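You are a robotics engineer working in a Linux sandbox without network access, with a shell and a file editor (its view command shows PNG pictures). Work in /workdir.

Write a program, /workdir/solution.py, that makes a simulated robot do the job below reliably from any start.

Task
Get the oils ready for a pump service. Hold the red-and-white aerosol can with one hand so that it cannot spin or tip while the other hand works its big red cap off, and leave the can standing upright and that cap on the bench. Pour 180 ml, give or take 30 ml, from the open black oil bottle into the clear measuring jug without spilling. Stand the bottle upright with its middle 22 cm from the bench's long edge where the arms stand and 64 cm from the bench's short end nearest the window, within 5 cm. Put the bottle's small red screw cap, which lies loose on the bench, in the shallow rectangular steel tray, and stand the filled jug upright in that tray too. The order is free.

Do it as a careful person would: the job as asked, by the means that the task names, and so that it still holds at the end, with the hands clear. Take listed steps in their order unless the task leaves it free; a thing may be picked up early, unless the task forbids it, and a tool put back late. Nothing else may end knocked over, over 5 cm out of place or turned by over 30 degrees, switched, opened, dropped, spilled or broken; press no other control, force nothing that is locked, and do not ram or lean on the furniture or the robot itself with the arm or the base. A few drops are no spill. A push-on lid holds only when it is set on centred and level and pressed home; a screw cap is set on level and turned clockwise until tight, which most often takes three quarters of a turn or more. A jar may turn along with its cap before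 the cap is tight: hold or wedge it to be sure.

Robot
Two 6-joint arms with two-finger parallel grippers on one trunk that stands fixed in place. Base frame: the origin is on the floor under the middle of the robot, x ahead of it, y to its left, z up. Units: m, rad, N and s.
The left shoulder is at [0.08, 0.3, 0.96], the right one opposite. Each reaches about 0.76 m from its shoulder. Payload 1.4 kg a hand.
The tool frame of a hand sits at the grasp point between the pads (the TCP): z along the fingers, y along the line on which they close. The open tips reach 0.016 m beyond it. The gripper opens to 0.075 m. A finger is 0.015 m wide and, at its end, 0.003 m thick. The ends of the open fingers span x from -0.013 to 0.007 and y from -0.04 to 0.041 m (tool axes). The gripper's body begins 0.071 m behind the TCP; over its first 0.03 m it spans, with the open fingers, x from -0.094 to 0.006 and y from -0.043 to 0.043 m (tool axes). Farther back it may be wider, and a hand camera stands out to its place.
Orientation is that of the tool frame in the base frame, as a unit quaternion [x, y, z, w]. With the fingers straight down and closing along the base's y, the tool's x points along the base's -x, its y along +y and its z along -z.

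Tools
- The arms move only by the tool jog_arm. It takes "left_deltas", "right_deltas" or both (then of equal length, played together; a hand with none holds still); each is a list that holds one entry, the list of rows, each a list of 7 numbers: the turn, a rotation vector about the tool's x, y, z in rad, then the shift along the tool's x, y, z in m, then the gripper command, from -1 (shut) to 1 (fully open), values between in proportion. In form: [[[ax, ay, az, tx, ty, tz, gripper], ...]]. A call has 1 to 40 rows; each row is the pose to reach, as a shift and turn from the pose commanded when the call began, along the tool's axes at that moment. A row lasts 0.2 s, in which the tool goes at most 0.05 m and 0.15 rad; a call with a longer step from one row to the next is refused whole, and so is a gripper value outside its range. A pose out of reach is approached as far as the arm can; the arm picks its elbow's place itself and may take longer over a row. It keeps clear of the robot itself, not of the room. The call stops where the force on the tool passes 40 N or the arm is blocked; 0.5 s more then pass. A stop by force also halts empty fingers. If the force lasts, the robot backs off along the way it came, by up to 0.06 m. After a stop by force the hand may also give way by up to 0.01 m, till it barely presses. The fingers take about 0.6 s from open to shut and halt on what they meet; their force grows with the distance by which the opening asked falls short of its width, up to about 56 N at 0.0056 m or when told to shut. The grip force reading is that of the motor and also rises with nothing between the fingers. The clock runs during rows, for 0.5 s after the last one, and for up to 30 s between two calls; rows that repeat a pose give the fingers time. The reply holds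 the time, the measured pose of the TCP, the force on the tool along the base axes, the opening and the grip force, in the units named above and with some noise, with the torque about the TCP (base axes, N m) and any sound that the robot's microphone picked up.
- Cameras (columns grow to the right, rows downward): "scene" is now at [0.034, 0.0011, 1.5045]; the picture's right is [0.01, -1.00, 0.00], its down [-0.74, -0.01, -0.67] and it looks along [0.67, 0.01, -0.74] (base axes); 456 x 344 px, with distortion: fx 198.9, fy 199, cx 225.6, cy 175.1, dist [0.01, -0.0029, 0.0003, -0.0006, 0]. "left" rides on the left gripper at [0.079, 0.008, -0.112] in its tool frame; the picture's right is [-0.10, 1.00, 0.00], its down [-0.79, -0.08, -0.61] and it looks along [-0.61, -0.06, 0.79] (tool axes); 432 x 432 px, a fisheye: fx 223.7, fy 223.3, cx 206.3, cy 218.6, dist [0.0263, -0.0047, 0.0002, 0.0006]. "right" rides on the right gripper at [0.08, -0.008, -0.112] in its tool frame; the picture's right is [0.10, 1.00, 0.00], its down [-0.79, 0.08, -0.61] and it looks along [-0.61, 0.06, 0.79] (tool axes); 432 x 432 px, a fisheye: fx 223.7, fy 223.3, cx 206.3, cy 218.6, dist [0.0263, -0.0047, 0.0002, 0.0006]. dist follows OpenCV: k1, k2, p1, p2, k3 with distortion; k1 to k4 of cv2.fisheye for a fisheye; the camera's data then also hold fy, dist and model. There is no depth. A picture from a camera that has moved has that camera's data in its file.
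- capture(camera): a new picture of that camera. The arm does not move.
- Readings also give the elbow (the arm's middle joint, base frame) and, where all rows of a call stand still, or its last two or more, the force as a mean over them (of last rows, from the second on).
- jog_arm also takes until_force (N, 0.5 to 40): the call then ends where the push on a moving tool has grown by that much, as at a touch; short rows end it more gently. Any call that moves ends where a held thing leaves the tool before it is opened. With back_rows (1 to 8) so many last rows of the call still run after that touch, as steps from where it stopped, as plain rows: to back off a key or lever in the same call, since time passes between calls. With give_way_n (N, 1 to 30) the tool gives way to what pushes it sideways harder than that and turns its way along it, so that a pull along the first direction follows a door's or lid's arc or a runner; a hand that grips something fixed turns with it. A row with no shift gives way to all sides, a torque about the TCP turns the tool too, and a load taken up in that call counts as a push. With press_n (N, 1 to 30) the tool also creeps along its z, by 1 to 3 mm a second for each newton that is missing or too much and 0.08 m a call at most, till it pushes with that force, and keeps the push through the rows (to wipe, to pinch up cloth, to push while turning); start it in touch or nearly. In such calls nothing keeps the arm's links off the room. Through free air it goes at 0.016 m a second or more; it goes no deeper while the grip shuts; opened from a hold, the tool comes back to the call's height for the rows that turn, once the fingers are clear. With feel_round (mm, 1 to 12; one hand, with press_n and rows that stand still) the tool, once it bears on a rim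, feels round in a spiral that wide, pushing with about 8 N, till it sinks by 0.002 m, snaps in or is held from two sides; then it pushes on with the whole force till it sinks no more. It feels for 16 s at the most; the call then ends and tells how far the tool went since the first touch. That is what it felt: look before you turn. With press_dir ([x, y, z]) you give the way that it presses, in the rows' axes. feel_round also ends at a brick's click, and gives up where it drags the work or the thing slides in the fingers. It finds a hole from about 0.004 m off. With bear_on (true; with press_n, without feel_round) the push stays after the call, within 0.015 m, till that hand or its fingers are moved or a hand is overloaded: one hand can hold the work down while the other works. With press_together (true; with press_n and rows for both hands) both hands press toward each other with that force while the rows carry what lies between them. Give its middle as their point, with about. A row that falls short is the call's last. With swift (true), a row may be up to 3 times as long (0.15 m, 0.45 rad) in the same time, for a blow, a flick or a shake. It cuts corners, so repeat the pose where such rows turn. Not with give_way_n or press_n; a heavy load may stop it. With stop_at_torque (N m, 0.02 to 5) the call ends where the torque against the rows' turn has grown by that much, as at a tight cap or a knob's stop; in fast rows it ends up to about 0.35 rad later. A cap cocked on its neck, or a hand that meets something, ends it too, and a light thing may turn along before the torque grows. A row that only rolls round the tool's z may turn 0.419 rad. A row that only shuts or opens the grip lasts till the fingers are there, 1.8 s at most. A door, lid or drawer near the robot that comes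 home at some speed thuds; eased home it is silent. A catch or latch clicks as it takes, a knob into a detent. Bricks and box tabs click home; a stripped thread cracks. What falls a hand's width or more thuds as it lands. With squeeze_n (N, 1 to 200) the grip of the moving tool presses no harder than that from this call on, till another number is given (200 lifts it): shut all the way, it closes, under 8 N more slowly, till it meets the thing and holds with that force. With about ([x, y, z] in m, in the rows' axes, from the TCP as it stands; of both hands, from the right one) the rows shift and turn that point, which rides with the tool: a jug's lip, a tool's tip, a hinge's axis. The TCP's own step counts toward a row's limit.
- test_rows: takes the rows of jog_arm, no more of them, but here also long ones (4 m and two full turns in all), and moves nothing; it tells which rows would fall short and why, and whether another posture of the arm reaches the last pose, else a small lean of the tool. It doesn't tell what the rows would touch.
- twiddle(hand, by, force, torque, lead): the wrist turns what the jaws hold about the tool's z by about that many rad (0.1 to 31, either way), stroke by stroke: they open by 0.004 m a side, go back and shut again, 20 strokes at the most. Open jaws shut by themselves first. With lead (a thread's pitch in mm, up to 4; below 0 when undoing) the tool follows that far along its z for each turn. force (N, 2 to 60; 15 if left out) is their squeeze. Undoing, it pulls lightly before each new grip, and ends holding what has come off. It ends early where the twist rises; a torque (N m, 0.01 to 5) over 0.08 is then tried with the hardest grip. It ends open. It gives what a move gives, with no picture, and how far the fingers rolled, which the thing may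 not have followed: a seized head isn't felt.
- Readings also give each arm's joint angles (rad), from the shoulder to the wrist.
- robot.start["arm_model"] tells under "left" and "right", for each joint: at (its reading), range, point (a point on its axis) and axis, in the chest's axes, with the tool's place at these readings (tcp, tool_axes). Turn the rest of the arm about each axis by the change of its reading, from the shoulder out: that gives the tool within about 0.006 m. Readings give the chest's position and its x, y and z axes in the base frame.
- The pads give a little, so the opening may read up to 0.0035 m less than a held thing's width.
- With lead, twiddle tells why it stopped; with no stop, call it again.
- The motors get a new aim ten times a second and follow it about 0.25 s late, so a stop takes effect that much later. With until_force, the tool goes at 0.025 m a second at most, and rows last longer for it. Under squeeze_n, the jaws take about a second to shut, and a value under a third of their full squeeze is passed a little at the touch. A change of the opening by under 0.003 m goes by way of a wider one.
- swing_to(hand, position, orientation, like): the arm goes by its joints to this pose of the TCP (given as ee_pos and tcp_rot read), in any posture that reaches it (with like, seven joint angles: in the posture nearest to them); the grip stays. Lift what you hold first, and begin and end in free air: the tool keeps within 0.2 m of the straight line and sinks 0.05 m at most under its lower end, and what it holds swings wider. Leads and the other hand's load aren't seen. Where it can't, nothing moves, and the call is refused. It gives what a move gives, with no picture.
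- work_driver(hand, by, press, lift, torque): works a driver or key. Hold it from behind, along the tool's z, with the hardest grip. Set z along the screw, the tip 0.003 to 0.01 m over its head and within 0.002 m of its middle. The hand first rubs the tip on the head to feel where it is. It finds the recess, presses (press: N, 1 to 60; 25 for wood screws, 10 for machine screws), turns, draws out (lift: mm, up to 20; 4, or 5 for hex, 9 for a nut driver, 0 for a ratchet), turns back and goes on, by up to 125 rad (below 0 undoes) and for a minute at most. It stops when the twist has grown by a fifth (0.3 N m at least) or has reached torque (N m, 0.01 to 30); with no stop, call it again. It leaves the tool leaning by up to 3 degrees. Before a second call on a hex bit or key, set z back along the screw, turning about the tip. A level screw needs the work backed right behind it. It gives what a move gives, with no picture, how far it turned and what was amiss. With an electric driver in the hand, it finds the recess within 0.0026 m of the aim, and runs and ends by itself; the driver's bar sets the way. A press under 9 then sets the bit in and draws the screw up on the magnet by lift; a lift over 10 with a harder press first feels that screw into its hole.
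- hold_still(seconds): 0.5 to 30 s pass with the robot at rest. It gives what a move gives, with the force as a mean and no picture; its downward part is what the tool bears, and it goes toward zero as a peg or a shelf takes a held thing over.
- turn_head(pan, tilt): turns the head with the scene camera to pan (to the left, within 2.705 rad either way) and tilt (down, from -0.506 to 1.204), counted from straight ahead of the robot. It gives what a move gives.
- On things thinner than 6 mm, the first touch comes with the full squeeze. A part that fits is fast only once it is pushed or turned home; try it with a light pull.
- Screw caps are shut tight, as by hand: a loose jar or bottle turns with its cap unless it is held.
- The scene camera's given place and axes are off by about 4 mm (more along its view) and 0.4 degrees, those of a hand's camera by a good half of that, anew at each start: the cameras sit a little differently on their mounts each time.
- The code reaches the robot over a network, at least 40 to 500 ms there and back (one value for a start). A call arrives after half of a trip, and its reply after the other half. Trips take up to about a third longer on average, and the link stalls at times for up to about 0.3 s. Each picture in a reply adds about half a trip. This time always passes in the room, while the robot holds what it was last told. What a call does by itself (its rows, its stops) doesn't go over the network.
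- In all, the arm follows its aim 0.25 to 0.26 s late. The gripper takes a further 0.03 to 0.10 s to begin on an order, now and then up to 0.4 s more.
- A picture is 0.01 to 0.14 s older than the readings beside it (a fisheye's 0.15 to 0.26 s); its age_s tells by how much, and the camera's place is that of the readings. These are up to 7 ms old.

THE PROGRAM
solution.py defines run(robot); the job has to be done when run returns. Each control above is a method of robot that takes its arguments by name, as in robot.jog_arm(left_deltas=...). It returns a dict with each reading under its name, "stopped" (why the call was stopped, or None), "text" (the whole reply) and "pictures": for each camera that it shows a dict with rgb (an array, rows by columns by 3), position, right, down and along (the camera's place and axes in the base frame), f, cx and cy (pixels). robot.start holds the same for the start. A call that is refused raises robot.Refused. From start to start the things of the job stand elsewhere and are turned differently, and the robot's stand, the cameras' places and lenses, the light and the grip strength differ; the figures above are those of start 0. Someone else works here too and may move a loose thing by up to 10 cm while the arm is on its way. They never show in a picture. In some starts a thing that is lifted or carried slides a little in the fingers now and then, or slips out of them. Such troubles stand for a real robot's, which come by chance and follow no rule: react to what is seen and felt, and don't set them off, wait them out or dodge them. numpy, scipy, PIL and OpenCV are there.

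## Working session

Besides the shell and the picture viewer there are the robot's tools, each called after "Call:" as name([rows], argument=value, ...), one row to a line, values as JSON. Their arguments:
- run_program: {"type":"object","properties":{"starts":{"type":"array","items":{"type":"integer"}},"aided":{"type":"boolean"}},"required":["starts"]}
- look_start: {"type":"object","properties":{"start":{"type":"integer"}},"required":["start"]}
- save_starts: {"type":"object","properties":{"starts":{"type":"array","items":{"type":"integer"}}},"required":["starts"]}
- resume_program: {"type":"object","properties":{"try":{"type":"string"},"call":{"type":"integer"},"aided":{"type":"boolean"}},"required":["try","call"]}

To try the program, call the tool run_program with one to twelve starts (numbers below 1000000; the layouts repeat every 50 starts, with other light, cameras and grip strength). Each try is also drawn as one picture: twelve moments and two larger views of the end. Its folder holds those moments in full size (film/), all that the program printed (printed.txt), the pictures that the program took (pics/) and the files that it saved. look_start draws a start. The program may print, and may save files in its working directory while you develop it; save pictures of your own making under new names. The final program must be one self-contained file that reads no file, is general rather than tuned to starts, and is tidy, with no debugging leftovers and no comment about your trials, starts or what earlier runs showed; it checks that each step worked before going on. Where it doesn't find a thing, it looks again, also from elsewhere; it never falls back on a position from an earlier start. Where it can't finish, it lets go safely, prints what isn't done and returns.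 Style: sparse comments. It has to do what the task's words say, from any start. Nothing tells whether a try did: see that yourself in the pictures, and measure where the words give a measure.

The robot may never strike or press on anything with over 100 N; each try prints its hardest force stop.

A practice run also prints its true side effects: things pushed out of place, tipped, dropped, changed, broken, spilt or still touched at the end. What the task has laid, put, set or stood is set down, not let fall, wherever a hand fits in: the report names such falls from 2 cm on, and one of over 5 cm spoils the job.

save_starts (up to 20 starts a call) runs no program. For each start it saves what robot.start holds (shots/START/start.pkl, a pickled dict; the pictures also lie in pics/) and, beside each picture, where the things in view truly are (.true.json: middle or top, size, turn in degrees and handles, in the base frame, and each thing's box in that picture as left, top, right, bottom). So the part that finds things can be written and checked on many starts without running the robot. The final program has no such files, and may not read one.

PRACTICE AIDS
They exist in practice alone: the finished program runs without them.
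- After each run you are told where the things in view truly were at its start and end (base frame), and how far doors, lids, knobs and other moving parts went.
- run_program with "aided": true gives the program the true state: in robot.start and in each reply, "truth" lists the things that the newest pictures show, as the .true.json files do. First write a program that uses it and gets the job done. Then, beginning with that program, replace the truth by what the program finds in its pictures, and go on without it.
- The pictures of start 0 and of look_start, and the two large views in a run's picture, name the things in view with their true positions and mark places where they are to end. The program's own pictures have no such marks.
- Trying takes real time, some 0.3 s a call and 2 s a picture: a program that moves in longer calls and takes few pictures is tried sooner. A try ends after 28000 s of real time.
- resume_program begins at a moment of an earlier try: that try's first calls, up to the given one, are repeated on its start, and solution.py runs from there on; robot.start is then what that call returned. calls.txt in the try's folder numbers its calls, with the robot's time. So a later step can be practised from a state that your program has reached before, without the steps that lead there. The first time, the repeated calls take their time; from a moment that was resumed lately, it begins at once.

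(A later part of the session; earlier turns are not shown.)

```bash
cd /workdir; ls; wc -l dev/src/*; cat dev/build.sh; ls runs 2>/dev/null | tail -20
```

```text
dev
pics
runs
shots
solution.py
start0
v
  100 dev/src/a_geo.py
  100 dev/src/b_kin.py
  109 dev/src/c_things.py
   70 dev/src/d_plan.py
   85 dev/src/e_camera.py
  128 dev/src/f_reg.py
  269 dev/src/f_see.py
   29 dev/src/g_gauge.py
  103 dev/src/h_arm.py
  297 dev/src/i_look.py
  187 dev/src/j_hand.py
  380 dev/src/k_job.py
   65 dev/src/z_debug.py
 1922 total
#!/bin/bash
cd /workdir
if [ "$1" = final ]; then cat $(ls dev/src/[a-y]_*.py) | grep -v '#D$' > solution.py; else cat dev/src/[a-z]_*.py > solution.py; fi
python -m py_compile solution.py && rm -rf __pycache__
010_start1
012_start52
012_start53
012_start54
012_start55
012_start56
012_start57
012_start58
012_start59
012_start60
012_start61
012_start62
012_start63
013_start0
013_start2
014_start0
014_start1
015_start1
015_start36
015_start52
```

```bash
cd /workdir; cat dev/src/k_job.py
```

```text
# ---------------------------------------------------------------- the job

TARGET_ML = 180
WINDOW = -1.35


class Job(Handler):
    def __init__(self, robot):
        super().__init__(robot)
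        self.failures, self.can_home = Counter(), None

    # The can

    def can_places(self):
        spots, distance = spots_round(self.things['can'].at if self.can_home is None else self.can_home, [0.015, 0.03])
        crowding = np.maximum(0.13 - np.linalg.norm(spots - self.goal, axis=1), 0)
        frames, merit = frames_at(spots, -0.3 * distance - 0.6 * crowding, np.array([0, -0.2, 0.2]))
        return frames, merit - merit.max() - 0.02 * np.abs(bearing(frames[:, :3, 0]))

    def meeting(self, holder, puller, grasp):
        """The holder's pose that lets both hands reach the can; grasp is the puller's pose on the can."""
        sign = 1 if holder.side == 'right' else -1
        x, y, z, azimuth, lean = grid(np.arange(0.26, 0.5, 0.04), [-0.14, -0.08, -0.02, 0.04], np.arange(0.87, 1.08, 0.04),
                                      np.arange(1.3, 2.05, 0.15), [0.15, 0.3, 0.45]).T
        frames = pose(np.c_[x, sign * y, z], turn(2, sign * azimuth) @ turn(1, lean) @ turn(2, -bearing(np.linalg.inv(holder.hold)[:3, 2])))
        held, pulls, axis = frames @ np.linalg.inv(holder.hold), frames @ grasp, frames[:, :3, 2]
        back = frames[:, :3, :3] @ heading(bearing(grasp[:3, 2]))
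        holds, pulls = np.stack([held, moved(held, -0.06 * axis)], 1), np.stack([moved(pulls, -0.09 * back), pulls, moved(pulls, 0.1 * axis)], 1)
        easy = (slack(ik(holder.side, holds)).min(1) > 0.15) & (slack(ik(puller.side, pulls)).min(1) > 0.15)
        space = Space(self.standing() + self.clutter)
        score = np.minimum(space.rate(holder.side, holds[easy], holder.hand(), 0.05), space.rate(puller.side, pulls[easy], hand_balls(OPEN), 0.05))
        if score.max() < 0.01:
            raise Cramped('no room for both hands at the can')
        score -= (0.1 * np.maximum(self.edge + 0.04 - x, 0) + 0.02 * z + 0.005 * lean)[easy]
        note('meet', score.max(), frames[easy][score.argmax(), :3, 3], lean[easy][score.argmax()])  #D
        return held[easy][score.argmax()]

    def pull_cap(self, holder, puller):
        azimuth = bearing(np.linalg.inv(holder.hold)[:3, 2]) + np.pi
        grasp = pose((BIG_CAP_FOOT + 0.028) * UP - 0.007 * heading(azimuth), aimed(azimuth, 0.7))
        self.travel(holder, self.meeting(holder, puller, grasp))
        holder.settle(0.003)
        can = holder.pose @ holder.hold
        way, axis = 0.09 * can[:3, :3] @ heading(azimuth), can[:3, 2]
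        puller.opening = puller.clearance = OPEN
        self.travel(puller, moved(can @ grasp, -way))
        puller.way = way @ puller.aim[:3, :3]
        for back, play in ((0.5, 0.007), (0, 0.004)):
            puller.settle()
            puller.wait(1)
            if not self.reseat(holder, [puller], play):
                raise Trouble('the big cap was not seen on the can')
            puller.slide(moved(holder.pose @ holder.hold @ grasp, -back * way))
        puller.settle(0.003, 1)
        self.snap(puller)  #D
        puller.jaws(0.)
        note('closed', 'big cap', puller.width)  #D
        if abs(puller.width - 2 * CAN_R) > 0.005:
            raise Trouble('the fingers missed the big cap')

        def span():
            return (puller.pose - holder.pose)[:3, 3] @ axis

        before, puller.grip = span(), puller.width
        for arm, pull in itertools.islice(itertools.cycle([(puller, 0.03), (holder, -0.022)]), 8):
            arm.slide(moved(arm.aim, pull * axis), 0.005)
            if span() - before > 0.065:
                break
        if span() - before < 0.05 or abs(puller.width - puller.grip) > 0.008 or not holder.gripping:
            raise Trouble('the big cap did not come off')
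        holder.held.kind = 'open can'
        puller.held = self.things['big cap'] = Thing('big cap', can[:3, 3])
        puller.hold = np.linalg.inv(moved(grasp, -BIG_CAP_FOOT * UP))
        puller.way = np.array([0.02, 0, -0.07]) @ aimed(0., 0.7)
        self.snap(puller)  #D
        puller.slide(moved(puller.aim, -way), 0.015)

    def put_can_back(self):
        if holder := self.holder('can'):
            self.park(self.other(holder))
            self.place(holder, self.can_places)
            self.park(holder)

    def uncap(self, need):
        can = self.things['can']
        if can.kind == 'can':
            self.put_can_back()
            holder = self.pick(can, can_grips(), ('right', 'left'), need)
            if self.can_home is None:
                self.can_home = can.at.copy()
            self.pull_cap(holder, self.other(holder))
        self.put_can_back()
        if puller := self.holder('big cap'):
            self.place(puller, lambda: self.free_places(self.things['big cap']))
            self.park(puller)

    # The bottle

    def bottle_places(self):
        spots, distance = spots_round(self.goal, [0.013, 0.025])
        return frames_at(spots, -0.45 * distance, AZIMUTHS)

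    def turn_bottle(self, need):
        """Lifts the bottle by its neck and stands it where a hand can take it by its narrow side."""
        bottle, right, grips, necks = self.things['bottle'], self.arms['right'], bottle_grips(), neck_grips()
        spots = np.vstack([spots_round(centre, [0.04, 0.08])[0] for centre in (bottle.at, self.goal)])
        spots = spots[spots[:, 0] > self.edge + 0.08]
        frames, merit = frames_at(spots, -0.08 * np.linalg.norm(spots - bottle.at, axis=1), AZIMUTHS[::2])
        space, paths = self.space(right, bottle), approaches(frames @ grips.poses[1], frames[:, :3, :3] @ grips.ways[1])
        ease = np.minimum(space.rate('right', paths, hand_balls(OPEN)), space.gap(apply(frames, skin('bottle')), 0)) + merit
        best = np.argsort(-ease)[:40]
        options = np.concatenate([frames[best], frames[best] @ pose([0, 0, 0], turn(2, np.pi))]), np.tile(ease[best] - 0.04, 2)
        arm = self.holder('bottle') or self.pick(bottle, necks, ('right',), need, self.usable(bottle, necks, lambda: options, 0.01))
        self.place(arm, lambda: options)

    def take_bottle(self, need):
        bottle, arm = self.things['bottle'], self.holder('bottle')
        if arm and arm.grip > 0.045 and arm.slid < SLIDE:
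            return arm
        self.clear_doubts()
        if arm or self.choose_grip(bottle, bottle_grips(), ('right',), need + 0.003) is None:
            self.turn_bottle(need)
        return self.pick(bottle, bottle_grips(), ('right',), need - 0.003)

    def pour_poses(self, arm, azimuth, sense, tilts):
        """Tool poses that tip the held bottle over its broad side, with the mouth above the jug."""
        tool = np.linalg.inv(arm.hold)
        tool = pose([0, 0, 0], turn(2, -np.pi * (tool[0, 2] < 0))) @ tool
        across = sense * heading(azimuth + np.pi / 2)
        upright = np.cos(np.minimum(tilts, np.pi / 2))[:, None]
        mouth = self.things['jug'].at + (JUG_H + 0.075 + 0.165 * upright ** 2) * UP - (0.024 + 0.1 * np.maximum(1 - tilts[:, None] / 0.8, 0)) * across
        R = turn(2, azimuth) @ turn(0, -sense * tilts)
        return pose(mouth - R @ (MOUTH * UP), R) @ tool

    def plan_pour(self, arm, watcher):
        """Which way the bottle is tipped, and from where the other hand's camera watches the level."""
        tilts, jug = np.radians([0, 25, 50, 70, 90, 107]), self.things['jug']
        options = grid(AZIMUTHS - np.pi, [1, -1])
        paths = np.array([self.pour_poses(arm, azimuth, sense, tilts) for azimuth, sense in options])
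        score = Space(self.standing() + self.clutter).rate(arm.side, paths, arm.hand(), 0.02)
        score += Space(self.standing(jug) + self.clutter).rate(arm.side, paths, arm.hand(), 0.05)
        poses, sight = self.vantages(watcher, jug.at + 0.02 * UP, AZIMUTHS, [0.28, 0.32], [0.36, 0.45], 0.33)
        glare = np.exp(-np.square(wrap(bearing(poses[:, :3, 2]) - WINDOW) / 0.5))
        sight -= np.tile([0, 0.004, 0.004, 0.008], len(AZIMUTHS)) + 0.025 * glare
        good = np.argsort(-sight)[:40]
        poses, sight, best = poses[good], sight[good], (0, None)
        for k in np.argsort(-score):
            if score[k] + sight[0] <= best[0]:
                break
            centres, radii = arm_balls(arm.side, ik(arm.side, paths[k]), arm.hand())
            swept = Space([], (centres.reshape(-1, 3), np.tile(radii, len(tilts))))
            watch = np.minimum(sight, swept.rate(watcher.side, poses[:, None], watcher.hand(), 0.05))
            if min(score[k], watch.max()) > 0.005 and score[k] + watch.max() > best[0]:
                best = score[k] + watch.max(), (*options[k], poses[watch.argmax()])
        note('pour plan', best[0], best[1] and best[1][:2], best[1] and best[1][2][:3, 3], best[1] and bearing(best[1][2][:3, 2]))  #D
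        return best[1]

    def shift_jug(self, need):
        """Stands the jug in the open, where both arms reach it."""
        jug, grips, left = self.things['jug'], jug_grips(), self.arms['left']
        spots = self.free_places(jug, left)
        self.pick(jug, grips, ('left',), need, self.usable(jug, grips, lambda: spots, 0.025))
        self.place(left, lambda: self.free_places(jug, left))

    def line_up(self, arm, watcher, need):
        """Brings the bottle beside the jug, above its rim, and the watching hand to its post; gives the way to tip."""
        jug = self.things['jug']
        for _ in range(5):
            self.clear_doubts()
            watcher.opening = OPEN
            plan = self.plan_pour(arm, watcher)
            if plan is None:
                self.shift_jug(need)
                continue
            azimuth, sense, post = plan
            ready = self.pour_poses(arm, azimuth, sense, np.zeros(1))[0]
            raised = moved(arm.aim, (ready - arm.aim)[2, 3] * UP)
            self.park(watcher)
            for stop in [raised] * int(slack(ik(arm.side, raised)) > 0) + [ready]:
                self.travel(arm, stop)
            self.overlook(watcher, jug.middle, bearing(post[:3, 2]))
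            if self.review(watcher, jug):
                self.travel(watcher, post)
                return azimuth, sense
        raise Trouble('the jug is not where it was seen')

    def pour(self, arm, need):
        watcher, jug = self.other(arm), self.things['jug']
        azimuth, sense = self.line_up(arm, watcher, need)
        tilt, levels, feet = 0., [], []

        def tip(end, step):
            nonlocal tilt
            start, tilt = tilt, end
            tilts = np.linspace(start, end, 2 + int(abs(end - start) / step))[1:]
            arm.play(self.pour_poses(arm, azimuth, sense, np.radians(tilts)), self.weight(arm.held))

        def gauge():
            band = oil_band(self.snap(watcher), jug.at, max(jug.oil, 0.002) + 0.009)
            if band:
                feet.append(band[0])
                jug.oil = band[1] - np.median(feet)
            elif jug.oil > 0.012:
                jug.sure = False
                raise Trouble('the jug was lost from sight while pouring')
            levels.append((self.now['clock'], self.poured))
            note('pour', self.now['clock'], tilt, self.poured)  #D

        def fill():
            del levels[:]
            gauge()
            while True:
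                (then, was), (now, level) = levels[-3:][0], levels[-1]
                rate = max(level - was, 0) / max(now - then, 0.1)
                if level + rate * (0.3 + 0.18 * (now - then)) > TARGET_ML - 3 or tilt > 112:
                    return tilt
                wanted = np.clip((TARGET_ML - level) / 4, 7, 18)
                tip(tilt + (np.clip((wanted - rate) / 8, 0, 1) if level else 2 if tilt < 86 else 1), 1.1)
                gauge()

        try:
            arm.settle(0.004, 2)
            for end, step in ((55, 3), (72, 2)):
                self.reseat(arm, [None, watcher], 0.004)
                tip(end, step)
                arm.settle(0.003, 2)
            self.reseat(arm, [None, watcher], 0.004)
            tip(76, 2)
            if self.update(self.snap(), jug, 0) == 'moved':
                raise Trouble('the jug was moved')
            for _ in range(3):
                reached = fill()
                tip(74, 5)
                arm.wait(5)
                gauge()
                if self.poured > TARGET_ML - 12 or reached > 112:
                    break
                tip(reached - 2, 2)
        finally:
            if arm.gripping:
                tip(min(tilt, 70), 6)
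                tip(0, 4)
        self.park(watcher)

    def fill_jug(self, need):
        self.pour(self.take_bottle(need), need)
        if self.poured < TARGET_ML - 22:
            raise Trouble('too little oil came out')

    def stand_bottle(self, need):
        bottle, necks = self.things['bottle'], neck_grips()
        arm = self.holder('bottle') or self.pick(bottle, necks, ('right',), need, self.usable(bottle, necks, self.bottle_places, 0.01))
        self.place(arm, self.bottle_places)
        self.park(arm)

    # The tray

    def tray_places(self, along, across):
        spots = apply(self.things['tray'].frame, grid(np.r_[along, np.negative(along)], across, [TRAY_FLOOR]))
        return frames_at(spots, np.zeros(len(spots)), AZIMUTHS)

    def stow(self, name, grips, places, need):
        thing, arm, tray = self.things[name], self.holder(name), self.things['tray']
        if arm is None:
            tray.sure = False
            arm = self.pick(thing, grips, ('left',), need, self.usable(thing, grips, places, 0.025))
        self.place(arm, places)
        thing.sure = False
        self.clear_doubts()

    def stow_cap(self, need):
        """If the left hand has no room to take the cap even once the bottle is done with, the cap or the jug is moved first."""
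        cap, grips, left, right = self.things['small cap'], small_cap_grips(), self.arms['left'], self.arms['right']

        def places():
            return self.tray_places([0.058], [-0.022, 0, 0.022])

        if not self.holder('small cap'):
            self.clear_doubts()
            self.park(right)
            if self.choose_grip(cap, grips, ('left',), need + 0.004, self.usable(cap, grips, places, 0.025)) is None:
                if not self.failures[self.stow_cap]:
                    raise Cramped('no room to take the small cap yet')
                spots = self.free_places(cap, left)
                relay = (cap, grips, ('right',), need, self.usable(cap, grips, lambda: spots, 0.025))
                if self.choose_grip(*relay):
                    self.pick(*relay)
                elif apart(cap.at, self.things['jug'].at) < 0.2:
                    self.shift_jug(need)
        if right.held is cap:
            self.place(right, lambda: self.free_places(cap, left))
            self.park(right)
        self.stow('small cap', grips, places, need)

    def stow_jug(self, need):
        self.stow('jug', jug_grips(), lambda: self.tray_places([0.02, 0.026], [0]), need)

    # The whole

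    def undone(self):
        """The steps that are still open, with their names and the things that they take in hand."""
        things, held = self.things, self.holder
        filled = self.poured >= TARGET_ML - 22
        steps = [(self.stow_cap, 'putting the small cap in the tray', ('small cap',), self.in_tray(things['small cap'], 0.01)),
                 (self.uncap, 'taking the cap off the can', ('can', 'big cap'), things['can'].kind == 'open can'),
                 (self.fill_jug, 'pouring the oil', () if filled else ('bottle',), filled),
                 (self.stand_bottle, 'standing the bottle in its place', ('bottle',), apart(things['bottle'].at, self.goal) < 0.036),
                 (self.stow_jug, 'standing the jug in the tray', ('jug',), self.in_tray(things['jug'], 0.04))]
        return [(step, name, any(map(held, takes))) for step, name, takes, done in steps if not done or any(map(held, takes))]

    def attempt(self, action, *arguments):
        """Runs an action and gives its trouble, if any, once the hands are safe again."""
        try:
            action(*arguments)
        except (Trouble, self.robot.Refused) as trouble:
            note('TROUBLE', trouble, [f.name for f in traceback.extract_tb(trouble.__traceback__)])  #D
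            if action != self.recover:
                any(self.attempt(self.recover) is None for _ in range(3))
            return trouble

    def inspect(self):
        for thing in self.standing():
            thing.sure = False
        self.clear_doubts()

    def work(self):
        """Takes the open steps in turn; one that fails waits for the others and is tried with less clearance."""
        failures, cramped, inspected = self.failures, Counter(), False
        waits = {self.stand_bottle: {self.fill_jug}, self.stow_jug: {self.fill_jug, self.stow_cap}}
        for _ in range(40):
            steps = {step: busy for step, _, busy in self.undone() if failures[step] < 6}
            steps = [(not busy, failures[step], i, step) for i, (step, busy) in enumerate(steps.items())
                     if not waits.get(step, set()) & set(steps) or (busy and step == self.stow_jug)]
            if not steps:
                if inspected:
                    return
                self.attempt(self.inspect)
                inspected = True
                continue
            step, inspected = min(steps)[-1], False
            self.alarms.clear()
            note('==', step.__name__)  #D
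            trouble = self.attempt(step, 0.008 - 0.004 * min(cramped[step], 3))
            failures[step] += trouble is not None
            cramped[step] += isinstance(trouble, Cramped)
            if trouble is None:
                cramped.clear()
            if failures[step] >= 6 and not self.empty_hands():
                return

    def rise(self):
        for arm in self.arms.values():
            arm.follow([fk(arm.side, ik(arm.side, arm.aim) - np.outer(np.linspace(0.05, 0.75, 13), np.eye(6)[1]))])
            self.park(arm)

    def empty_hands(self):
        self.attempt(self.put_can_back)
        for arm in self.arms.values():
            if arm.held is not None:
                self.attempt(self.place, arm, lambda: self.free_places(arm.held))
            self.attempt(self.park, arm)
        return all(arm.held is None for arm in self.arms.values())


def run(robot):
    job = Job(robot)
    trouble = job.attempt(job.rise) or job.attempt(job.survey) and job.attempt(job.survey)
    if trouble:
        print(f'Nothing is done: {trouble}.')
        return
    job.work()
    job.empty_hands()
    for _, name, _ in job.undone():
        print(f'Not done: {name}.')
    for name, thing in job.things.items():
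        if not thing.sure:
            print(f'Not seen standing in its place at the end: the {name}.')
    print(f'The jug holds about {job.poured:.0f} ml.')
```

```bash
cd /workdir; cat dev/src/h_arm.py dev/src/i_look.py dev/src/j_hand.py
```

```text
# ---------------------------------------------------------------- arm control

class Arm:
    """Drives one soft arm to true poses, allowing for its joint offsets, friction and load."""
    STICK = np.array([0.003, 0.01, 0.006, 0.006, 0.005, 0.004])

    def __init__(self, job, side):
        self.job, self.side = job, side
        self.opening, self.clearance, self.load = OPEN, OPEN, 0.
        self.held, self.hold, self.grip, self.slid, self.way = None, np.eye(4), 0., 0., None
        self.resync()

    def resync(self):
        self.command, self.aim = self.read, self.pose
        self.trim, self.drag = np.zeros(6), np.zeros(6)

    @property
    def read(self):
        return pose(self.job.now[self.side + '_ee_pos'], Rotation.from_quat(self.job.now[self.side + '_tcp_rot']).as_matrix())

    @property
    def q(self):
        raw, mirror = self.job.now[self.side + '_joint angles'], -1 if self.side == 'left' else 1
        return np.array([mirror * raw[0], raw[1], raw[3], raw[4], mirror * (raw[5] - np.pi / 2), mirror * raw[6]])

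    @property
    def pose(self):
        return self.job.calibration.correct(self.side, self.q, self.read)

    @property
    def width(self):
        return self.job.now[self.side + '_grip_width']

    @property
    def gripping(self):
        return self.held is not None and abs(self.width - self.grip) < min(0.008, 0.6 * self.width)

    def hand(self):
        if self.held is None:
            return hand_balls(self.opening)
        points = apply(self.hold, skin(self.held.kind))
        return np.vstack([hand_balls(self.width), np.c_[points, np.zeros(len(points))]])

    def balls(self):
        return arm_balls(self.side, ik(self.side, self.pose), self.hand())

    def play(self, path, load=None, **options):
        """Follows true poses, one a row, while the load that is allowed for goes over to the given one."""
        side, q = self.side, ik(self.side, path)
        loads = np.linspace(self.load, self.load if load is None else load, len(path) + 1)[1:]
        centre = apply(path @ self.hold, 0.07 * UP[None])[:, 0]
        motors = q - self.job.calibration.offsets(side) - loads[:, None] * sag(side, q, centre) + self.trim
        for motor, step in zip(motors, np.diff(q, axis=0, prepend=ik(side, self.aim)[None])):
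            self.drag = np.clip(self.drag + step, -np.maximum(self.STICK, -self.drag), np.maximum(self.STICK, self.drag))
            motor += self.drag
        commands = [self.command, *fk(side, np.clip(motors, LOW, HIGH))]
        commands = np.concatenate([line(a, b, 0.048, 0.145) for a, b in zip(commands, commands[1:])])
        self.aim, self.load = path[-1], loads[-1]
        grip = 2 * self.opening / OPEN - 1
        for part in np.array_split(commands, 1 + (len(commands) - 1) // 40):
            local = np.linalg.inv(self.command) @ part
            rows = np.c_[rotvec(local[:, :3, :3]), local[:, :3, 3], np.full(len(part), grip)]
            self.job.now = self.job.robot.jog_arm(**{self.side + '_deltas': [rows.tolist()]}, **options)
            self.command = part[-1]
            note_move(self, part)  #D
            stop = self.job.now['stopped']
            if stop:
                self.resync()
                if 'left the tool' in stop and self.job.other(self).gripping == (self.job.other(self).held is not None):
                    self.grip = np.inf
                raise Trouble(f'the {side} arm was stopped: {stop}')

    def follow(self, legs):
        """Eases along each leg in turn."""
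        path, last = [], self.aim
        for leg in legs:
            first, final = line(last, leg[0], 0.012, 0.04), line(leg[-2] if len(leg) > 1 else last, leg[-1], 0.008, 0.03)
            path += [final] if len(leg) == 1 else [first, leg[1:-1], final]
            last = leg[-1]
        self.play(np.concatenate(path))

    def slide(self, goal, step=0.008, **options):
        self.play(line(self.aim, goal, step, 0.04), **options)

    def wait(self, rows=2, **options):
        self.play(np.array([self.aim] * rows), **options)

    def settle(self, tolerance=0.0015, tries=3):
        """Trims away what the hand is off its aim, and tells whether it got there."""
        for _ in range(tries):
            error = offset(self.pose, self.aim)
            if np.linalg.norm(error[:3]) < tolerance and np.linalg.norm(error[3:]) < 10 * tolerance:
                break
            self.trim = np.clip(self.trim + ik(self.side, self.aim) - ik(self.side, self.pose), -0.06, 0.06)
            self.wait()
        return np.linalg.norm(offset(self.pose, self.aim)[:3]) < 0.01

    def jaws(self, opening):
        if opening != self.opening:
            self.opening = opening
            self.wait(4)



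# ---------------------------------------------------------------- keeping track of the bench

LEAST = {'can': 0.28, 'open can': 0.24, 'big cap': 0.28, 'small cap': 0.3, 'bottle': 0.27, 'jug': 0.27, 'tray': 0.3}
SLIDE = 0.022


class Lookout:
    """Knows where the things are, and moves the arms about to keep it so."""

    def __init__(self, robot):
        self.robot, self.now = robot, robot.start
        self.calibration = Calibration()
        self.arms = {side: Arm(self, side) for side in SIDES}
        self.things, self.clutter = {}, []
        self.votes, self.alarms = np.zeros(len(JUG_TURNS)), set()

    def other(self, arm):
        return self.arms[SIDES[arm.side == 'left']]

    def holder(self, name):
        return next((arm for arm in self.arms.values() if arm.held is not None and arm.held is self.things.get(name)), None)

    def standing(self, without=None):
        return [thing for name, thing in self.things.items() if thing is not without and not self.holder(name)]

    def space(self, arm, without=None):
        return Space(self.standing(without) + self.clutter, self.other(arm).balls())

    def in_tray(self, thing, margin=0.):
        tray = self.things.get('tray')
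        return tray not in (None, thing) and (np.abs((thing.at - tray.at) @ turn(2, tray.yaw))[:2] < np.array([TRAY_X, TRAY_Y]) - margin).all()

    def travel(self, arm, goal):
        arm.follow(self.space(arm).route(arm.side, arm.aim, goal, arm.hand(), arm.held is not None))

    def park(self, arm):
        rest = fk(arm.side, [1.1 if arm.side == 'left' else -1.1, -0.3, 1.7, 0.9, 0, 0])
        if (arm.held is None or arm.held.kind == 'big cap') and np.abs(offset(arm.aim, rest)).max() > 0.05:
            arm.trim = np.zeros(6)
            self.travel(arm, rest)

    def vantages(self, arm, point, azimuths, ranges, elevations, steeper=0.2):
        """Hand poses whose camera sees a point a little below the fingertips, and how good each is."""
        azimuth, distance, elevation = grid(azimuths, ranges, elevations).T
        eyes = point - distance[:, None] * aimed(azimuth, elevation)[..., 2]
        R = aimed(azimuth, elevation + steeper)
        poses = pose(eyes - R @ CAMERA_ON_HAND, R)
        score = self.space(arm).rate(arm.side, poses[:, None], arm.hand(), 0.05)
        sight = eyes[:, None] + (point - eyes)[:, None] * np.linspace(0, 0.9, 12)[:, None]
        others = Space([thing for thing in self.standing() if apart(thing.at, point) > 0.02 and thing.kind != 'tray'])
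        return poses, np.where(score > 0.01, score - 0.5 * np.maximum(0.05 - others.gap(sight, 0), 0), -1)

    def overlook(self, arm, point, azimuth, elevation=0.75, distance=0.27):
        azimuths = azimuth + np.linspace(-1.2, 1.2, 13)
        ranges, elevations = [0.27, 0.32, 0.38], [0.5, 0.65, 0.8, 0.95]
        poses, score = self.vantages(arm, point, azimuths, ranges, elevations)
        score -= np.abs(grid(azimuths, ranges, elevations) - [azimuth, distance, elevation]) @ [0.015, 0.05, 0.02]
        if score.max() < -0.5:
            raise Cramped('no place to look from')
        note('overlook', *grid(azimuths, ranges, elevations)[score.argmax()])  #D
        self.travel(arm, poses[score.argmax()])
        arm.wait(1)

    def snap(self, arm=None, subject=None):
        """A picture from a hand's camera, or from the head's, with what the robot itself covers of it."""
        camera = arm.side if arm else 'scene'
        reply = self.robot.capture(camera=camera)
        view = View(reply['pictures'][camera])
        if arm:
            view.T = self.calibration.hand_camera(camera, arm.q, view.read)
            view.free = view.without([apply(view.T @ np.linalg.inv(view.read) @ arm.read, part) for part in hand_solids(arm.width)])
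        else:
            view.T = self.calibration.scene_camera(view.read)
        for each in self.arms.values():
            if each is not arm:
                view.covers += arm_solids(each.side, ik(each.side, each.pose), each.width)
            if each.held not in (None, subject):
                view.covers.append(apply(each.pose @ each.hold, skin(each.held.kind)))
        note_view(self, camera, reply, view)  #D
        return view

    def solids(self, without=None):
        return [apply(thing.frame, skin(thing.kind)) for thing in self.standing(without) if thing.kind not in ('jug', 'tray')]

    def sight(self, view, thing):
        far = np.linalg.norm(thing.middle - view.eye) + 0.03
        return Sight(view, [cover for cover in view.covers + self.solids(thing) if np.linalg.norm(cover.mean(0) - view.eye) < far])

    def bench_map(self):
        """The bench's top as the head's camera saw it at the start, and where it was in view."""
        self.scene.T = self.calibration.scene_camera(self.scene.read)
        known = (PLANE[..., 0] > self.edge + 0.01) & (PLANE[..., 0] < self.edge + 0.9) & (PLANE[..., 1] > self.end + 0.02) & self.scene.inside(PLANE)
        return sample(log_grey(self.scene.rgb), self.scene.project(PLANE), cv2.INTER_CUBIC), known

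    def register(self, arm, view):
        """Aligns a hand's picture with the bench's map and learns the arm's errors from it."""
        bench, known = self.bench_map()
        free, view.free = view.free, view.without(view.covers + self.solids())
        found = self.calibration.count(arm.side) > 1 and align(view, view.T, bench, known, self.scene.eye)
        found = found or align(view, align_roughly(view, bench, known), bench, known, self.scene.eye)
        view.free = free
        if not found:
            note('register failed')  #D
            return False
        note('register', offset(view.T, found[0]) * [1, 1, 1, .0573, .0573, .0573])  #D
        before = self.calibration.offsets(arm.side).copy()
        self.calibration.add(arm.side, arm.q, view.read, found[0], found[1], found[2] @ np.kron(np.eye(2), self.scene.T[:3, :3]))
        arm.aim = fk(arm.side, ik(arm.side, arm.aim) + self.calibration.offsets(arm.side) - before)
        view.T = self.calibration.hand_camera(arm.side, arm.q, view.read)
        LOG[-1]['T'] = view.T  #D
        return True

    def vacant(self, thing, places):
        """The places on the bench where no other thing stands."""
        others = Space([other for other in self.standing(thing) if other.kind != 'tray'])
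        room = 0.015 if thing.kind == 'tray' else 0.6 * BLOCKS[thing.kind][0, 2:5].max()
        return places[(others.gap(places[:, None], room) > 0) & (places[:, 0] > self.edge)]

    def candidates(self, view, thing):
        """Where in the arms' reach the head's camera sees something like this thing."""
        pitch = PITCH[thing.kind]
        places = grid(np.arange(self.edge + 0.02, self.edge + 0.37, pitch), np.arange(-0.55, 0.55, pitch), [BENCH_Z])
        finds = Sight(view, view.covers + self.solids(thing)).search(thing, self.vacant(thing, places), 4)
        note('candidates', thing.kind, *[told(find) for find in finds])  #D
        return [find.thing for find in finds if find.quality > LEAST[thing.kind]]

    def track(self, sight, thing, lift=0.):
        """The thing's best fit: near its place, or else as far off as someone may have moved it."""
        def around(radius):
            steps = grid(*[np.arange(-radius, radius + 1e-6, PITCH[thing.kind])] * 2, [0])
            return thing.at + steps[np.linalg.norm(steps, axis=1) <= radius]

        least = LEAST[thing.kind]
        find = sight.search(thing, around(0.02), 2)[0] if thing.kind == 'jug' else sight.refine(thing, 0.006, lift)
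        if find.quality < least + 0.1:
            far = sight.search(thing, self.vacant(thing, around(0.135)))[0]
            note('   far', told(far))  #D
            if far.share > 0.5 and far.quality > max(least, find.quality) + (0.08 if apart(far.thing.at, thing.at) > 0.025 else 0):
                return far
        return find

    def lean_votes(self, strength):
        self.votes = strength * np.exp(-(wrap(JUG_TURNS - self.things['jug'].yaw) / 0.15) ** 2)

    def vote(self, sight, jug):
        """Adds a view's say on which way the jug is turned, and tells whether that is settled."""
        self.votes = self.votes + sight.jug_turn(jug.at)
        jug.yaw = JUG_TURNS[self.votes.argmax()]
        return self.votes.max() - self.votes[np.abs(wrap(JUG_TURNS - jug.yaw)) > 0.4].max() > 0.3

    def update(self, view, thing, trust, lift=0.):
        """Takes a thing's place from a view, as far as that is trusted. Tells whether it is 'there', 'moved', 'missing' or 'hidden'."""
        sight, least = self.sight(view, thing), LEAST[thing.kind]
        if not lift:
            thing.at[2] = BENCH_Z + TRAY_FLOOR * self.in_tray(thing)
        if sight.match(cues_of(thing), thing.frame[None], 0.002)[1, 0] < (0.3 if trust == 1 else 0.55):
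            return 'hidden'
        find = self.track(sight, thing, lift)
        note('  ', thing.kind, told(find), 'shift', find.thing.at - thing.at, 'trust', trust)  #D
        if find.quality < least:
            return 'missing' if trust == 1 or find.quality < 0.5 * least else 'hidden'
        shift, twist = find.thing.at - thing.at, wrap(find.thing.yaw - thing.yaw, np.pi)
        moved_off = np.linalg.norm(shift) > 0.025 or abs(twist) > 0.4
        share = 1 if moved_off or trust == 1 else trust * min((find.quality - least) / 0.2, 1)
        thing.at, thing.yaw = thing.at + share * shift, thing.yaw + share * twist
        if moved_off and thing.kind == 'jug':
            self.lean_votes(0.1)
        if moved_off or trust:
            thing.sure = trust > 0 and (thing.kind != 'jug' or self.vote(sight, thing))
        return 'moved' if moved_off else 'there'

    def review(self, arm, focus=None, head=True):
        """Looks over the bench with a hand's camera and the head's; tells whether all is as it was thought to be."""
        view = self.snap(arm)
        trust = 0.5 * (arm.held is None and self.register(arm, view))
        states = {thing: self.update(view, thing, 1 if thing is focus else trust) if thing is focus or np.linalg.norm(thing.middle - view.eye) < 0.45 else 'hidden'
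                  for thing in self.standing()}
        if states.get(focus) == 'hidden':
            states[focus] = 'missing'
        if head and 'hidden' in states.values():
            view = self.snap()
            states.update({thing: self.update(view, thing, 0) for thing, state in states.items() if state == 'hidden'})
        missing = {thing for thing, state in states.items() if state == 'missing' and (thing is focus or thing not in self.alarms)}
        self.alarms |= missing
        for thing in missing:
            thing.sure = False
        note('review', *[f'{t.kind}:{s}' for t, s in states.items() if s in ('moved', 'missing')])  #D
        return not missing and 'moved' not in states.values()

    def confirm(self, arm, thing):
        """A close look that refines a thing's place as this hand sees it."""
        state = self.update(self.snap(arm), thing, 1, 0.004)
        thing.sure &= state == 'there'
        return state == 'there'

    def reseat(self, arm, cameras, play):
        """Finds where a held thing sits in the fingers, given the play that it has there; it may also have slid far down."""
        thing, frame = arm.held, arm.pose @ arm.hold
        sights = [self.sight(self.snap(camera, thing), replace(thing, at=frame[:3, 3])) for camera in cameras]

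        def match(shifts, sharp):
            return sum(sight.match(cues_of(thing), frame @ pose(shifts, np.eye(3)), sharp) for sight in sights)

        def merit(shifts, sharp):
            return match(shifts, sharp)[0] - 0.005 * np.minimum(np.square(shifts / play), [9, 9, 6]).sum(1)

        shifts = np.array([climb(merit, -slide * UP, [play, play, 0.008], 0.007) for slide in (0, 0.02, 0.04, 0.06, 0.08)])
        shift = shifts[merit(shifts, 0.001).argmax()]
        note('spot', shift, *[told2(sight, cues_of(thing), frame, shift) for sight in sights], merit(shifts, 0.001))  #D
        if Find(thing, *match(shift[None], 0.001)[:, 0]).quality < 0.8 * LEAST[thing.kind]:
            return False
        arm.hold, arm.slid = arm.hold @ pose(shift, np.eye(3)), arm.slid - shift[2]
        if arm.slid > SLIDE:
            raise Trouble(f'the {thing.kind} has slid in the fingers')
        return True

    def locate(self, thing):
        """Looks for a thing at its last place from several sides, then wherever the head's camera sees its like."""
        free = [arm for arm in self.arms.values() if arm.held is None]

        def seen():
            arm = min(free, key=lambda arm: apart(BASE[arm.side], thing.at))
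            if len(free) == 2:
                self.park(self.other(arm))
            for azimuth in np.array([0, -1.3, 0.9, -0.6]) * np.sign(BASE[arm.side][1]):
                try:
                    self.overlook(arm, thing.middle, azimuth, 0.85)
                except Cramped:
                    continue
                before = self.votes
                self.review(arm, thing, head=False)
                if thing.sure or (azimuth and self.votes is before):
                    break
            return thing.sure

        if not free or seen():
            return thing.sure
        last = thing.at, thing.yaw
        for arm in free:
            self.park(arm)
        for guess in self.candidates(self.snap(), thing):
            thing.at, thing.yaw = guess.at, guess.yaw
            if apart(guess.at, last[0]) > 0.03 and seen():
                return True
        thing.at, thing.yaw = last
        return False

    def clear_doubts(self):
        for thing in self.standing():
            if not thing.sure and not self.locate(thing):
                note('NOT FOUND', thing.kind)  #D
                if thing.kind in ('jug', 'tray'):
                    raise Trouble(f'the {thing.kind} was not found')

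    def look_about(self):
        """Finds the bench's edges and, roughly, the things, with the head's camera."""
        self.now = self.robot.turn_head(pan=-0.5, tilt=0.95)
        self.now = self.robot.hold_still(seconds=0.5)
        aside = self.snap()
        self.now = self.robot.turn_head(pan=0, tilt=1.0)
        self.now = self.robot.hold_still(seconds=0.5)
        views = [self.snap() for _ in range(3)]
        scene = self.scene = views[-1]
        scene.rgb = np.mean([view.rgb for view in views], 0)
        self.edge = bench_edge(scene)
        self.end = (bench_end(scene, self.edge) + bench_end(aside, self.edge)) / 2
        self.goal = np.array([self.edge + 0.22, self.end + 0.64, BENCH_Z])
        note('edges', np.array([self.edge - TRUTH.get('edge', 0), self.end - TRUTH.get('end', 0)]))  #D
        self.things = {}
        for kind in ('can', 'bottle', 'small cap', 'tray', 'jug'):
            guesses = self.candidates(scene, Thing(kind, self.goal))
            if not guesses:
                raise Trouble(f'the {kind} was not found')
            self.things[kind] = guesses[0]
        scene.free = scene.without(scene.covers + self.solids())

    def calibrate(self, arm):
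        sign = np.sign(BASE[arm.side][1])
        for y, azimuth in ((0.3, 0), (0.06, -1.3), (0.08, -0.3), (0.3, 0.7), (0.2, -0.8), (0.4, -0.3), (0.15, 0.3)):
            self.overlook(arm, np.array([self.edge + 0.17, sign * y, BENCH_Z + 0.06]), sign * azimuth, 0.85, 0.33)
            self.review(arm, head=False)
            if self.calibration.count(arm.side) >= 4:
                break
        self.park(arm)
        if self.calibration.count(arm.side) < 2:
            raise Trouble(f"the {arm.side} hand's pictures do not match the bench")

    def survey(self):
        self.look_about()
        self.clutter = [Thing('clutter', np.array([self.edge, 0, BENCH_Z]))]
        for arm in self.arms.values():
            self.calibrate(arm)
        self.clear_doubts()
        far = np.max([thing.at for thing in self.things.values()], 0)
        self.clutter = [Thing('clutter', np.array([far[0] + 0.17, 0, BENCH_Z])), Thing('clutter', np.array([0, far[1] + 0.2, BENCH_Z]), np.pi / 2)]


# ---------------------------------------------------------------- picking up and setting down

WEIGHT = {'can': 3.4, 'open can': 3.3, 'bottle': 4.6, 'jug': 1.45, 'small cap': 0., 'big cap': 0.}
ML_WEIGHT = 0.0086


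def spots_round(centre, radii):
    steps = np.vstack([[0, 0, 0]] + [r * heading(AZIMUTHS[::4]) for r in radii])
    return np.r_[centre[:2], BENCH_Z] + steps, np.linalg.norm(steps, axis=1)


def frames_at(spots, merit, yaws):
    return pose(spots[:, None], turn(2, yaws)).reshape(-1, 4, 4), np.repeat(merit, len(yaws))


def approaches(tools, ways):
    return np.stack([moved(tools, -back * ways) for back in (1, 0.5, 0)] + [moved(tools, 0.04 * UP)], 1)


class Handler(Lookout):
    @property
    def poured(self):
        return millilitres(self.things['jug'].oil) if 'jug' in self.things else 0.

    def weight(self, thing):
        return WEIGHT[thing.kind] + ML_WEIGHT * self.poured * {'bottle': -1, 'jug': 1}.get(thing.kind, 0)

    def choose_grip(self, thing, grips, sides, need, usable=None, like=None):
        """The best arm and grip with enough clearance; usable tells how well one serves what follows."""
        paths, hand = approaches(thing.frame @ grips.poses, grips.ways @ thing.frame[:3, :3].T), hand_balls(grips.opening)
        scores = np.array([self.space(self.arms[side], thing).rate(side, paths, hand) + grips.merit - 0.01 * i for i, side in enumerate(sides)])
        if like is not None:
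            scores -= 0.004 * np.linalg.norm(grips.poses[:, :3, 2] - grips.poses[like, :3, 2], axis=1)
        best = need, None
        for i, k in np.array(np.unravel_index(np.argsort(-scores, None), scores.shape)).T:
            if scores[i, k] <= best[0]:
                break
            score = min(scores[i, k], usable(self.arms[sides[i]], k)) if usable else scores[i, k]
            if score > best[0]:
                best = score, (self.arms[sides[i]], k)
        note('grip', thing.kind, best[0], best[1] and (best[1][0].side, best[1][1]))  #D
        return best[1]

    def pick(self, thing, grips, sides, need, usable=None):
        for _ in range(4):
            self.clear_doubts()
            if not thing.sure:
                break
            choice = self.choose_grip(thing, grips, sides, need, usable)
            if choice is None:
                raise Cramped(f'no room to take the {thing.kind}')
            arm, k = choice
            self.park(self.other(arm))
            arm.opening = arm.clearance = grips.opening
            self.overlook(arm, thing.middle, thing.yaw + bearing(grips.poses[k, :3, 2]))
            choice = self.review(arm, thing) and self.choose_grip(thing, grips, [arm.side], need - 0.003, usable, k)
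            if choice and self.reach(arm, thing, grips, choice[1]):
                self.close(arm, thing, grips, choice[1])
                return arm
        raise Trouble(f'the {thing.kind} is not where it was seen')

    def reach(self, arm, thing, grips, k):
        """Brings the open fingers round a thing; gives up as soon as something is found to have moved."""
        def stage(back):
            return moved(thing.frame @ grips.poses[k], -back * thing.frame[:3, :3] @ grips.ways[k])

        self.travel(arm, stage(1))
        start = arm.aim
        for back in (0.45, 0):
            if not arm.settle():
                raise Trouble(f'the hand did not get to the {thing.kind}')
            arm.wait(1)
            if not self.confirm(arm, thing):
                arm.slide(start, 0.012)
                return False
            if back:
                arm.slide(stage(1))
            arm.way = grips.ways[k] @ grips.poses[k, :3, :3]
            arm.slide(stage(back))
        if not arm.settle(0.003, 1):
            thing.sure = False
            raise Trouble(f'the hand met something at the {thing.kind}')
        return True

    def close(self, arm, thing, grips, k):
        arm.jaws(0.)
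        note('closed', thing.kind, arm.width)  #D
        if abs(arm.width - grips.width) > grips.tolerance:
            thing.sure = False
            raise Trouble(f'the fingers missed the {thing.kind}')
        nominal = np.linalg.inv(grips.poses[k])
        arm.held, arm.grip, arm.slid = thing, arm.width, 0.
        arm.hold = moved(nominal, (np.linalg.inv(arm.pose) @ thing.frame - nominal)[:3, 3] * [1, 0, 1])
        arm.aim = thing.frame @ np.linalg.inv(arm.hold)
        arm.slide(moved(arm.aim, 0.01 * UP), 0.002, load=self.weight(thing))
        arm.slide(moved(arm.aim, 0.02 * UP))
        arm.settle(0.004, 2)
        self.snap(arm)  #D

    def let_go(self, arm):
        arm.held, arm.load = None, 0.
        arm.jaws(arm.clearance)
        way, arm.way = arm.way, None
        arm.slide(moved(arm.aim, -arm.aim[:3, :3] @ way), 0.012)
        arm.trim = np.zeros(6)

    def place_scores(self, arm, thing, frames, hold, way, opening):
        tools, space = frames @ np.linalg.inv(hold), self.space(arm, thing)
        score = space.rate(arm.side, approaches(tools, tools[:, :3, :3] @ way), hand_balls(opening))
        some = score > -0.02
        score[some] = np.minimum(score[some], 0.16 * score[some].clip(0) + space.gap(apply(frames[some], skin(thing.kind)), 0))
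        return score

    def usable(self, thing, grips, options, bonus):
        """A rating of grips by the best place that each lets the thing be set down in."""
        def rate(arm, k):
            T, (frames, merit) = grips.poses[k], options()
            return (self.place_scores(arm, thing, frames, np.linalg.inv(T), grips.ways[k] @ T[:3, :3], grips.opening) + merit).max() + bonus
        return rate

    def hover(self, arm, goal):
        self.travel(arm, goal)
        arm.settle(0.002)
        return self.review(arm)

    def place(self, arm, options):
        """Sets the held thing down on the best of the frames that options gives, with their merits."""
        thing = arm.held
        for _ in range(3):
            frames, merit = options()
            score = self.place_scores(arm, thing, frames, arm.hold, arm.way, arm.clearance)
            if score.max() < -0.01:
                raise Cramped(f'no room to set the {thing.kind} down')
            frame = frames[np.where(score >= -0.01, score + merit, -1).argmax()]
            note('place', thing.kind, (score + merit).max(), frame[:3, 3])  #D
            tool = frame @ np.linalg.inv(arm.hold)
            high = moved(tool, min(arm.aim[2, 3] - tool[2, 3], 0.17) * UP)
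            stops = [high] * int(high[2, 3] > tool[2, 3] + 0.1 and self.space(arm).rate(arm.side, high[None, None], arm.hand())[0] > 0.01)
            if all(self.hover(arm, stop) for stop in stops + [moved(tool, 0.04 * UP)]):
                break
            self.clear_doubts()
        else:
            raise Trouble(f'the place for the {thing.kind} could not be made sure of')
        arm.slide(moved(tool, 0.012 * UP))
        arm.settle(0.002, 2)
        arm.slide(moved(tool, -0.003 * UP), 0.004)
        arm.wait(3, load=0.)
        self.snap(arm)  #D
        thing.at, thing.yaw, thing.sure = frame[:3, 3].copy(), bearing(frame[:3, 0]), True
        if thing.kind == 'jug':
            self.lean_votes(0.5)
        self.let_go(arm)
        self.snap(arm)  #D

    def free_places(self, thing, taker=None):
        """Bare spots on the bench, out of the way of all that is still to be done, and within reach of an arm that is to take the thing."""
        others = self.standing(thing)
        ys = [other.at[1] for other in others]
        spots = grid(self.edge + np.arange(0.06, 0.3, 0.03), np.arange(min(ys) - 0.1, max(ys) + 0.05, 0.03), [BENCH_Z])
        room = np.minimum(Space(others + self.clutter).gap(spots[:, None], CAN_R), np.linalg.norm(spots - self.goal, axis=1) - 0.13)
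        bench, _ = self.bench_map()
        contrast = cv2.dilate(np.abs(blur(bench, 1) - blur(bench, 12)), cv2.getStructuringElement(cv2.MORPH_ELLIPSE, (41, 41)))
        room -= 0.3 * np.maximum(sample(contrast, ((spots - PLANE[0, 0]) / RES)[:, [1, 0]]) - 0.25, 0)
        room -= np.array([self.in_tray(replace(thing, at=spot)) for spot in spots])
        if taker:
            room -= 2 * np.maximum(np.linalg.norm((spots - BASE[taker.side])[:, :2], axis=1) - 0.55, 0) + 0.7 * np.maximum(spots[:, 1] - 0.1, 0)
        best = np.argsort(-room)[:32]
        return frames_at(spots[best], 0.4 * (np.minimum(room[best], 0.1) - 0.1), AZIMUTHS[::2])

    def recover(self):
        """Takes note of what has slipped out of a hand, and takes the empty hands away."""
        for arm in self.arms.values():
            if arm.held is not None and not arm.gripping:
                thing, frame = arm.held, arm.pose @ arm.hold
                thing.at, thing.yaw, thing.sure = np.r_[frame[:2, 3], BENCH_Z], bearing(frame[:3, 0]), False
                if thing.kind == 'jug':
                    self.lean_votes(0.1)
                arm.held, arm.load = None, 0.
                arm.resync()
        for arm in self.arms.values():
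            if arm.held is None and arm.way is not None:
                self.let_go(arm)
        for arm in self.arms.values():
            if arm.held is None:
                self.park(arm)
```

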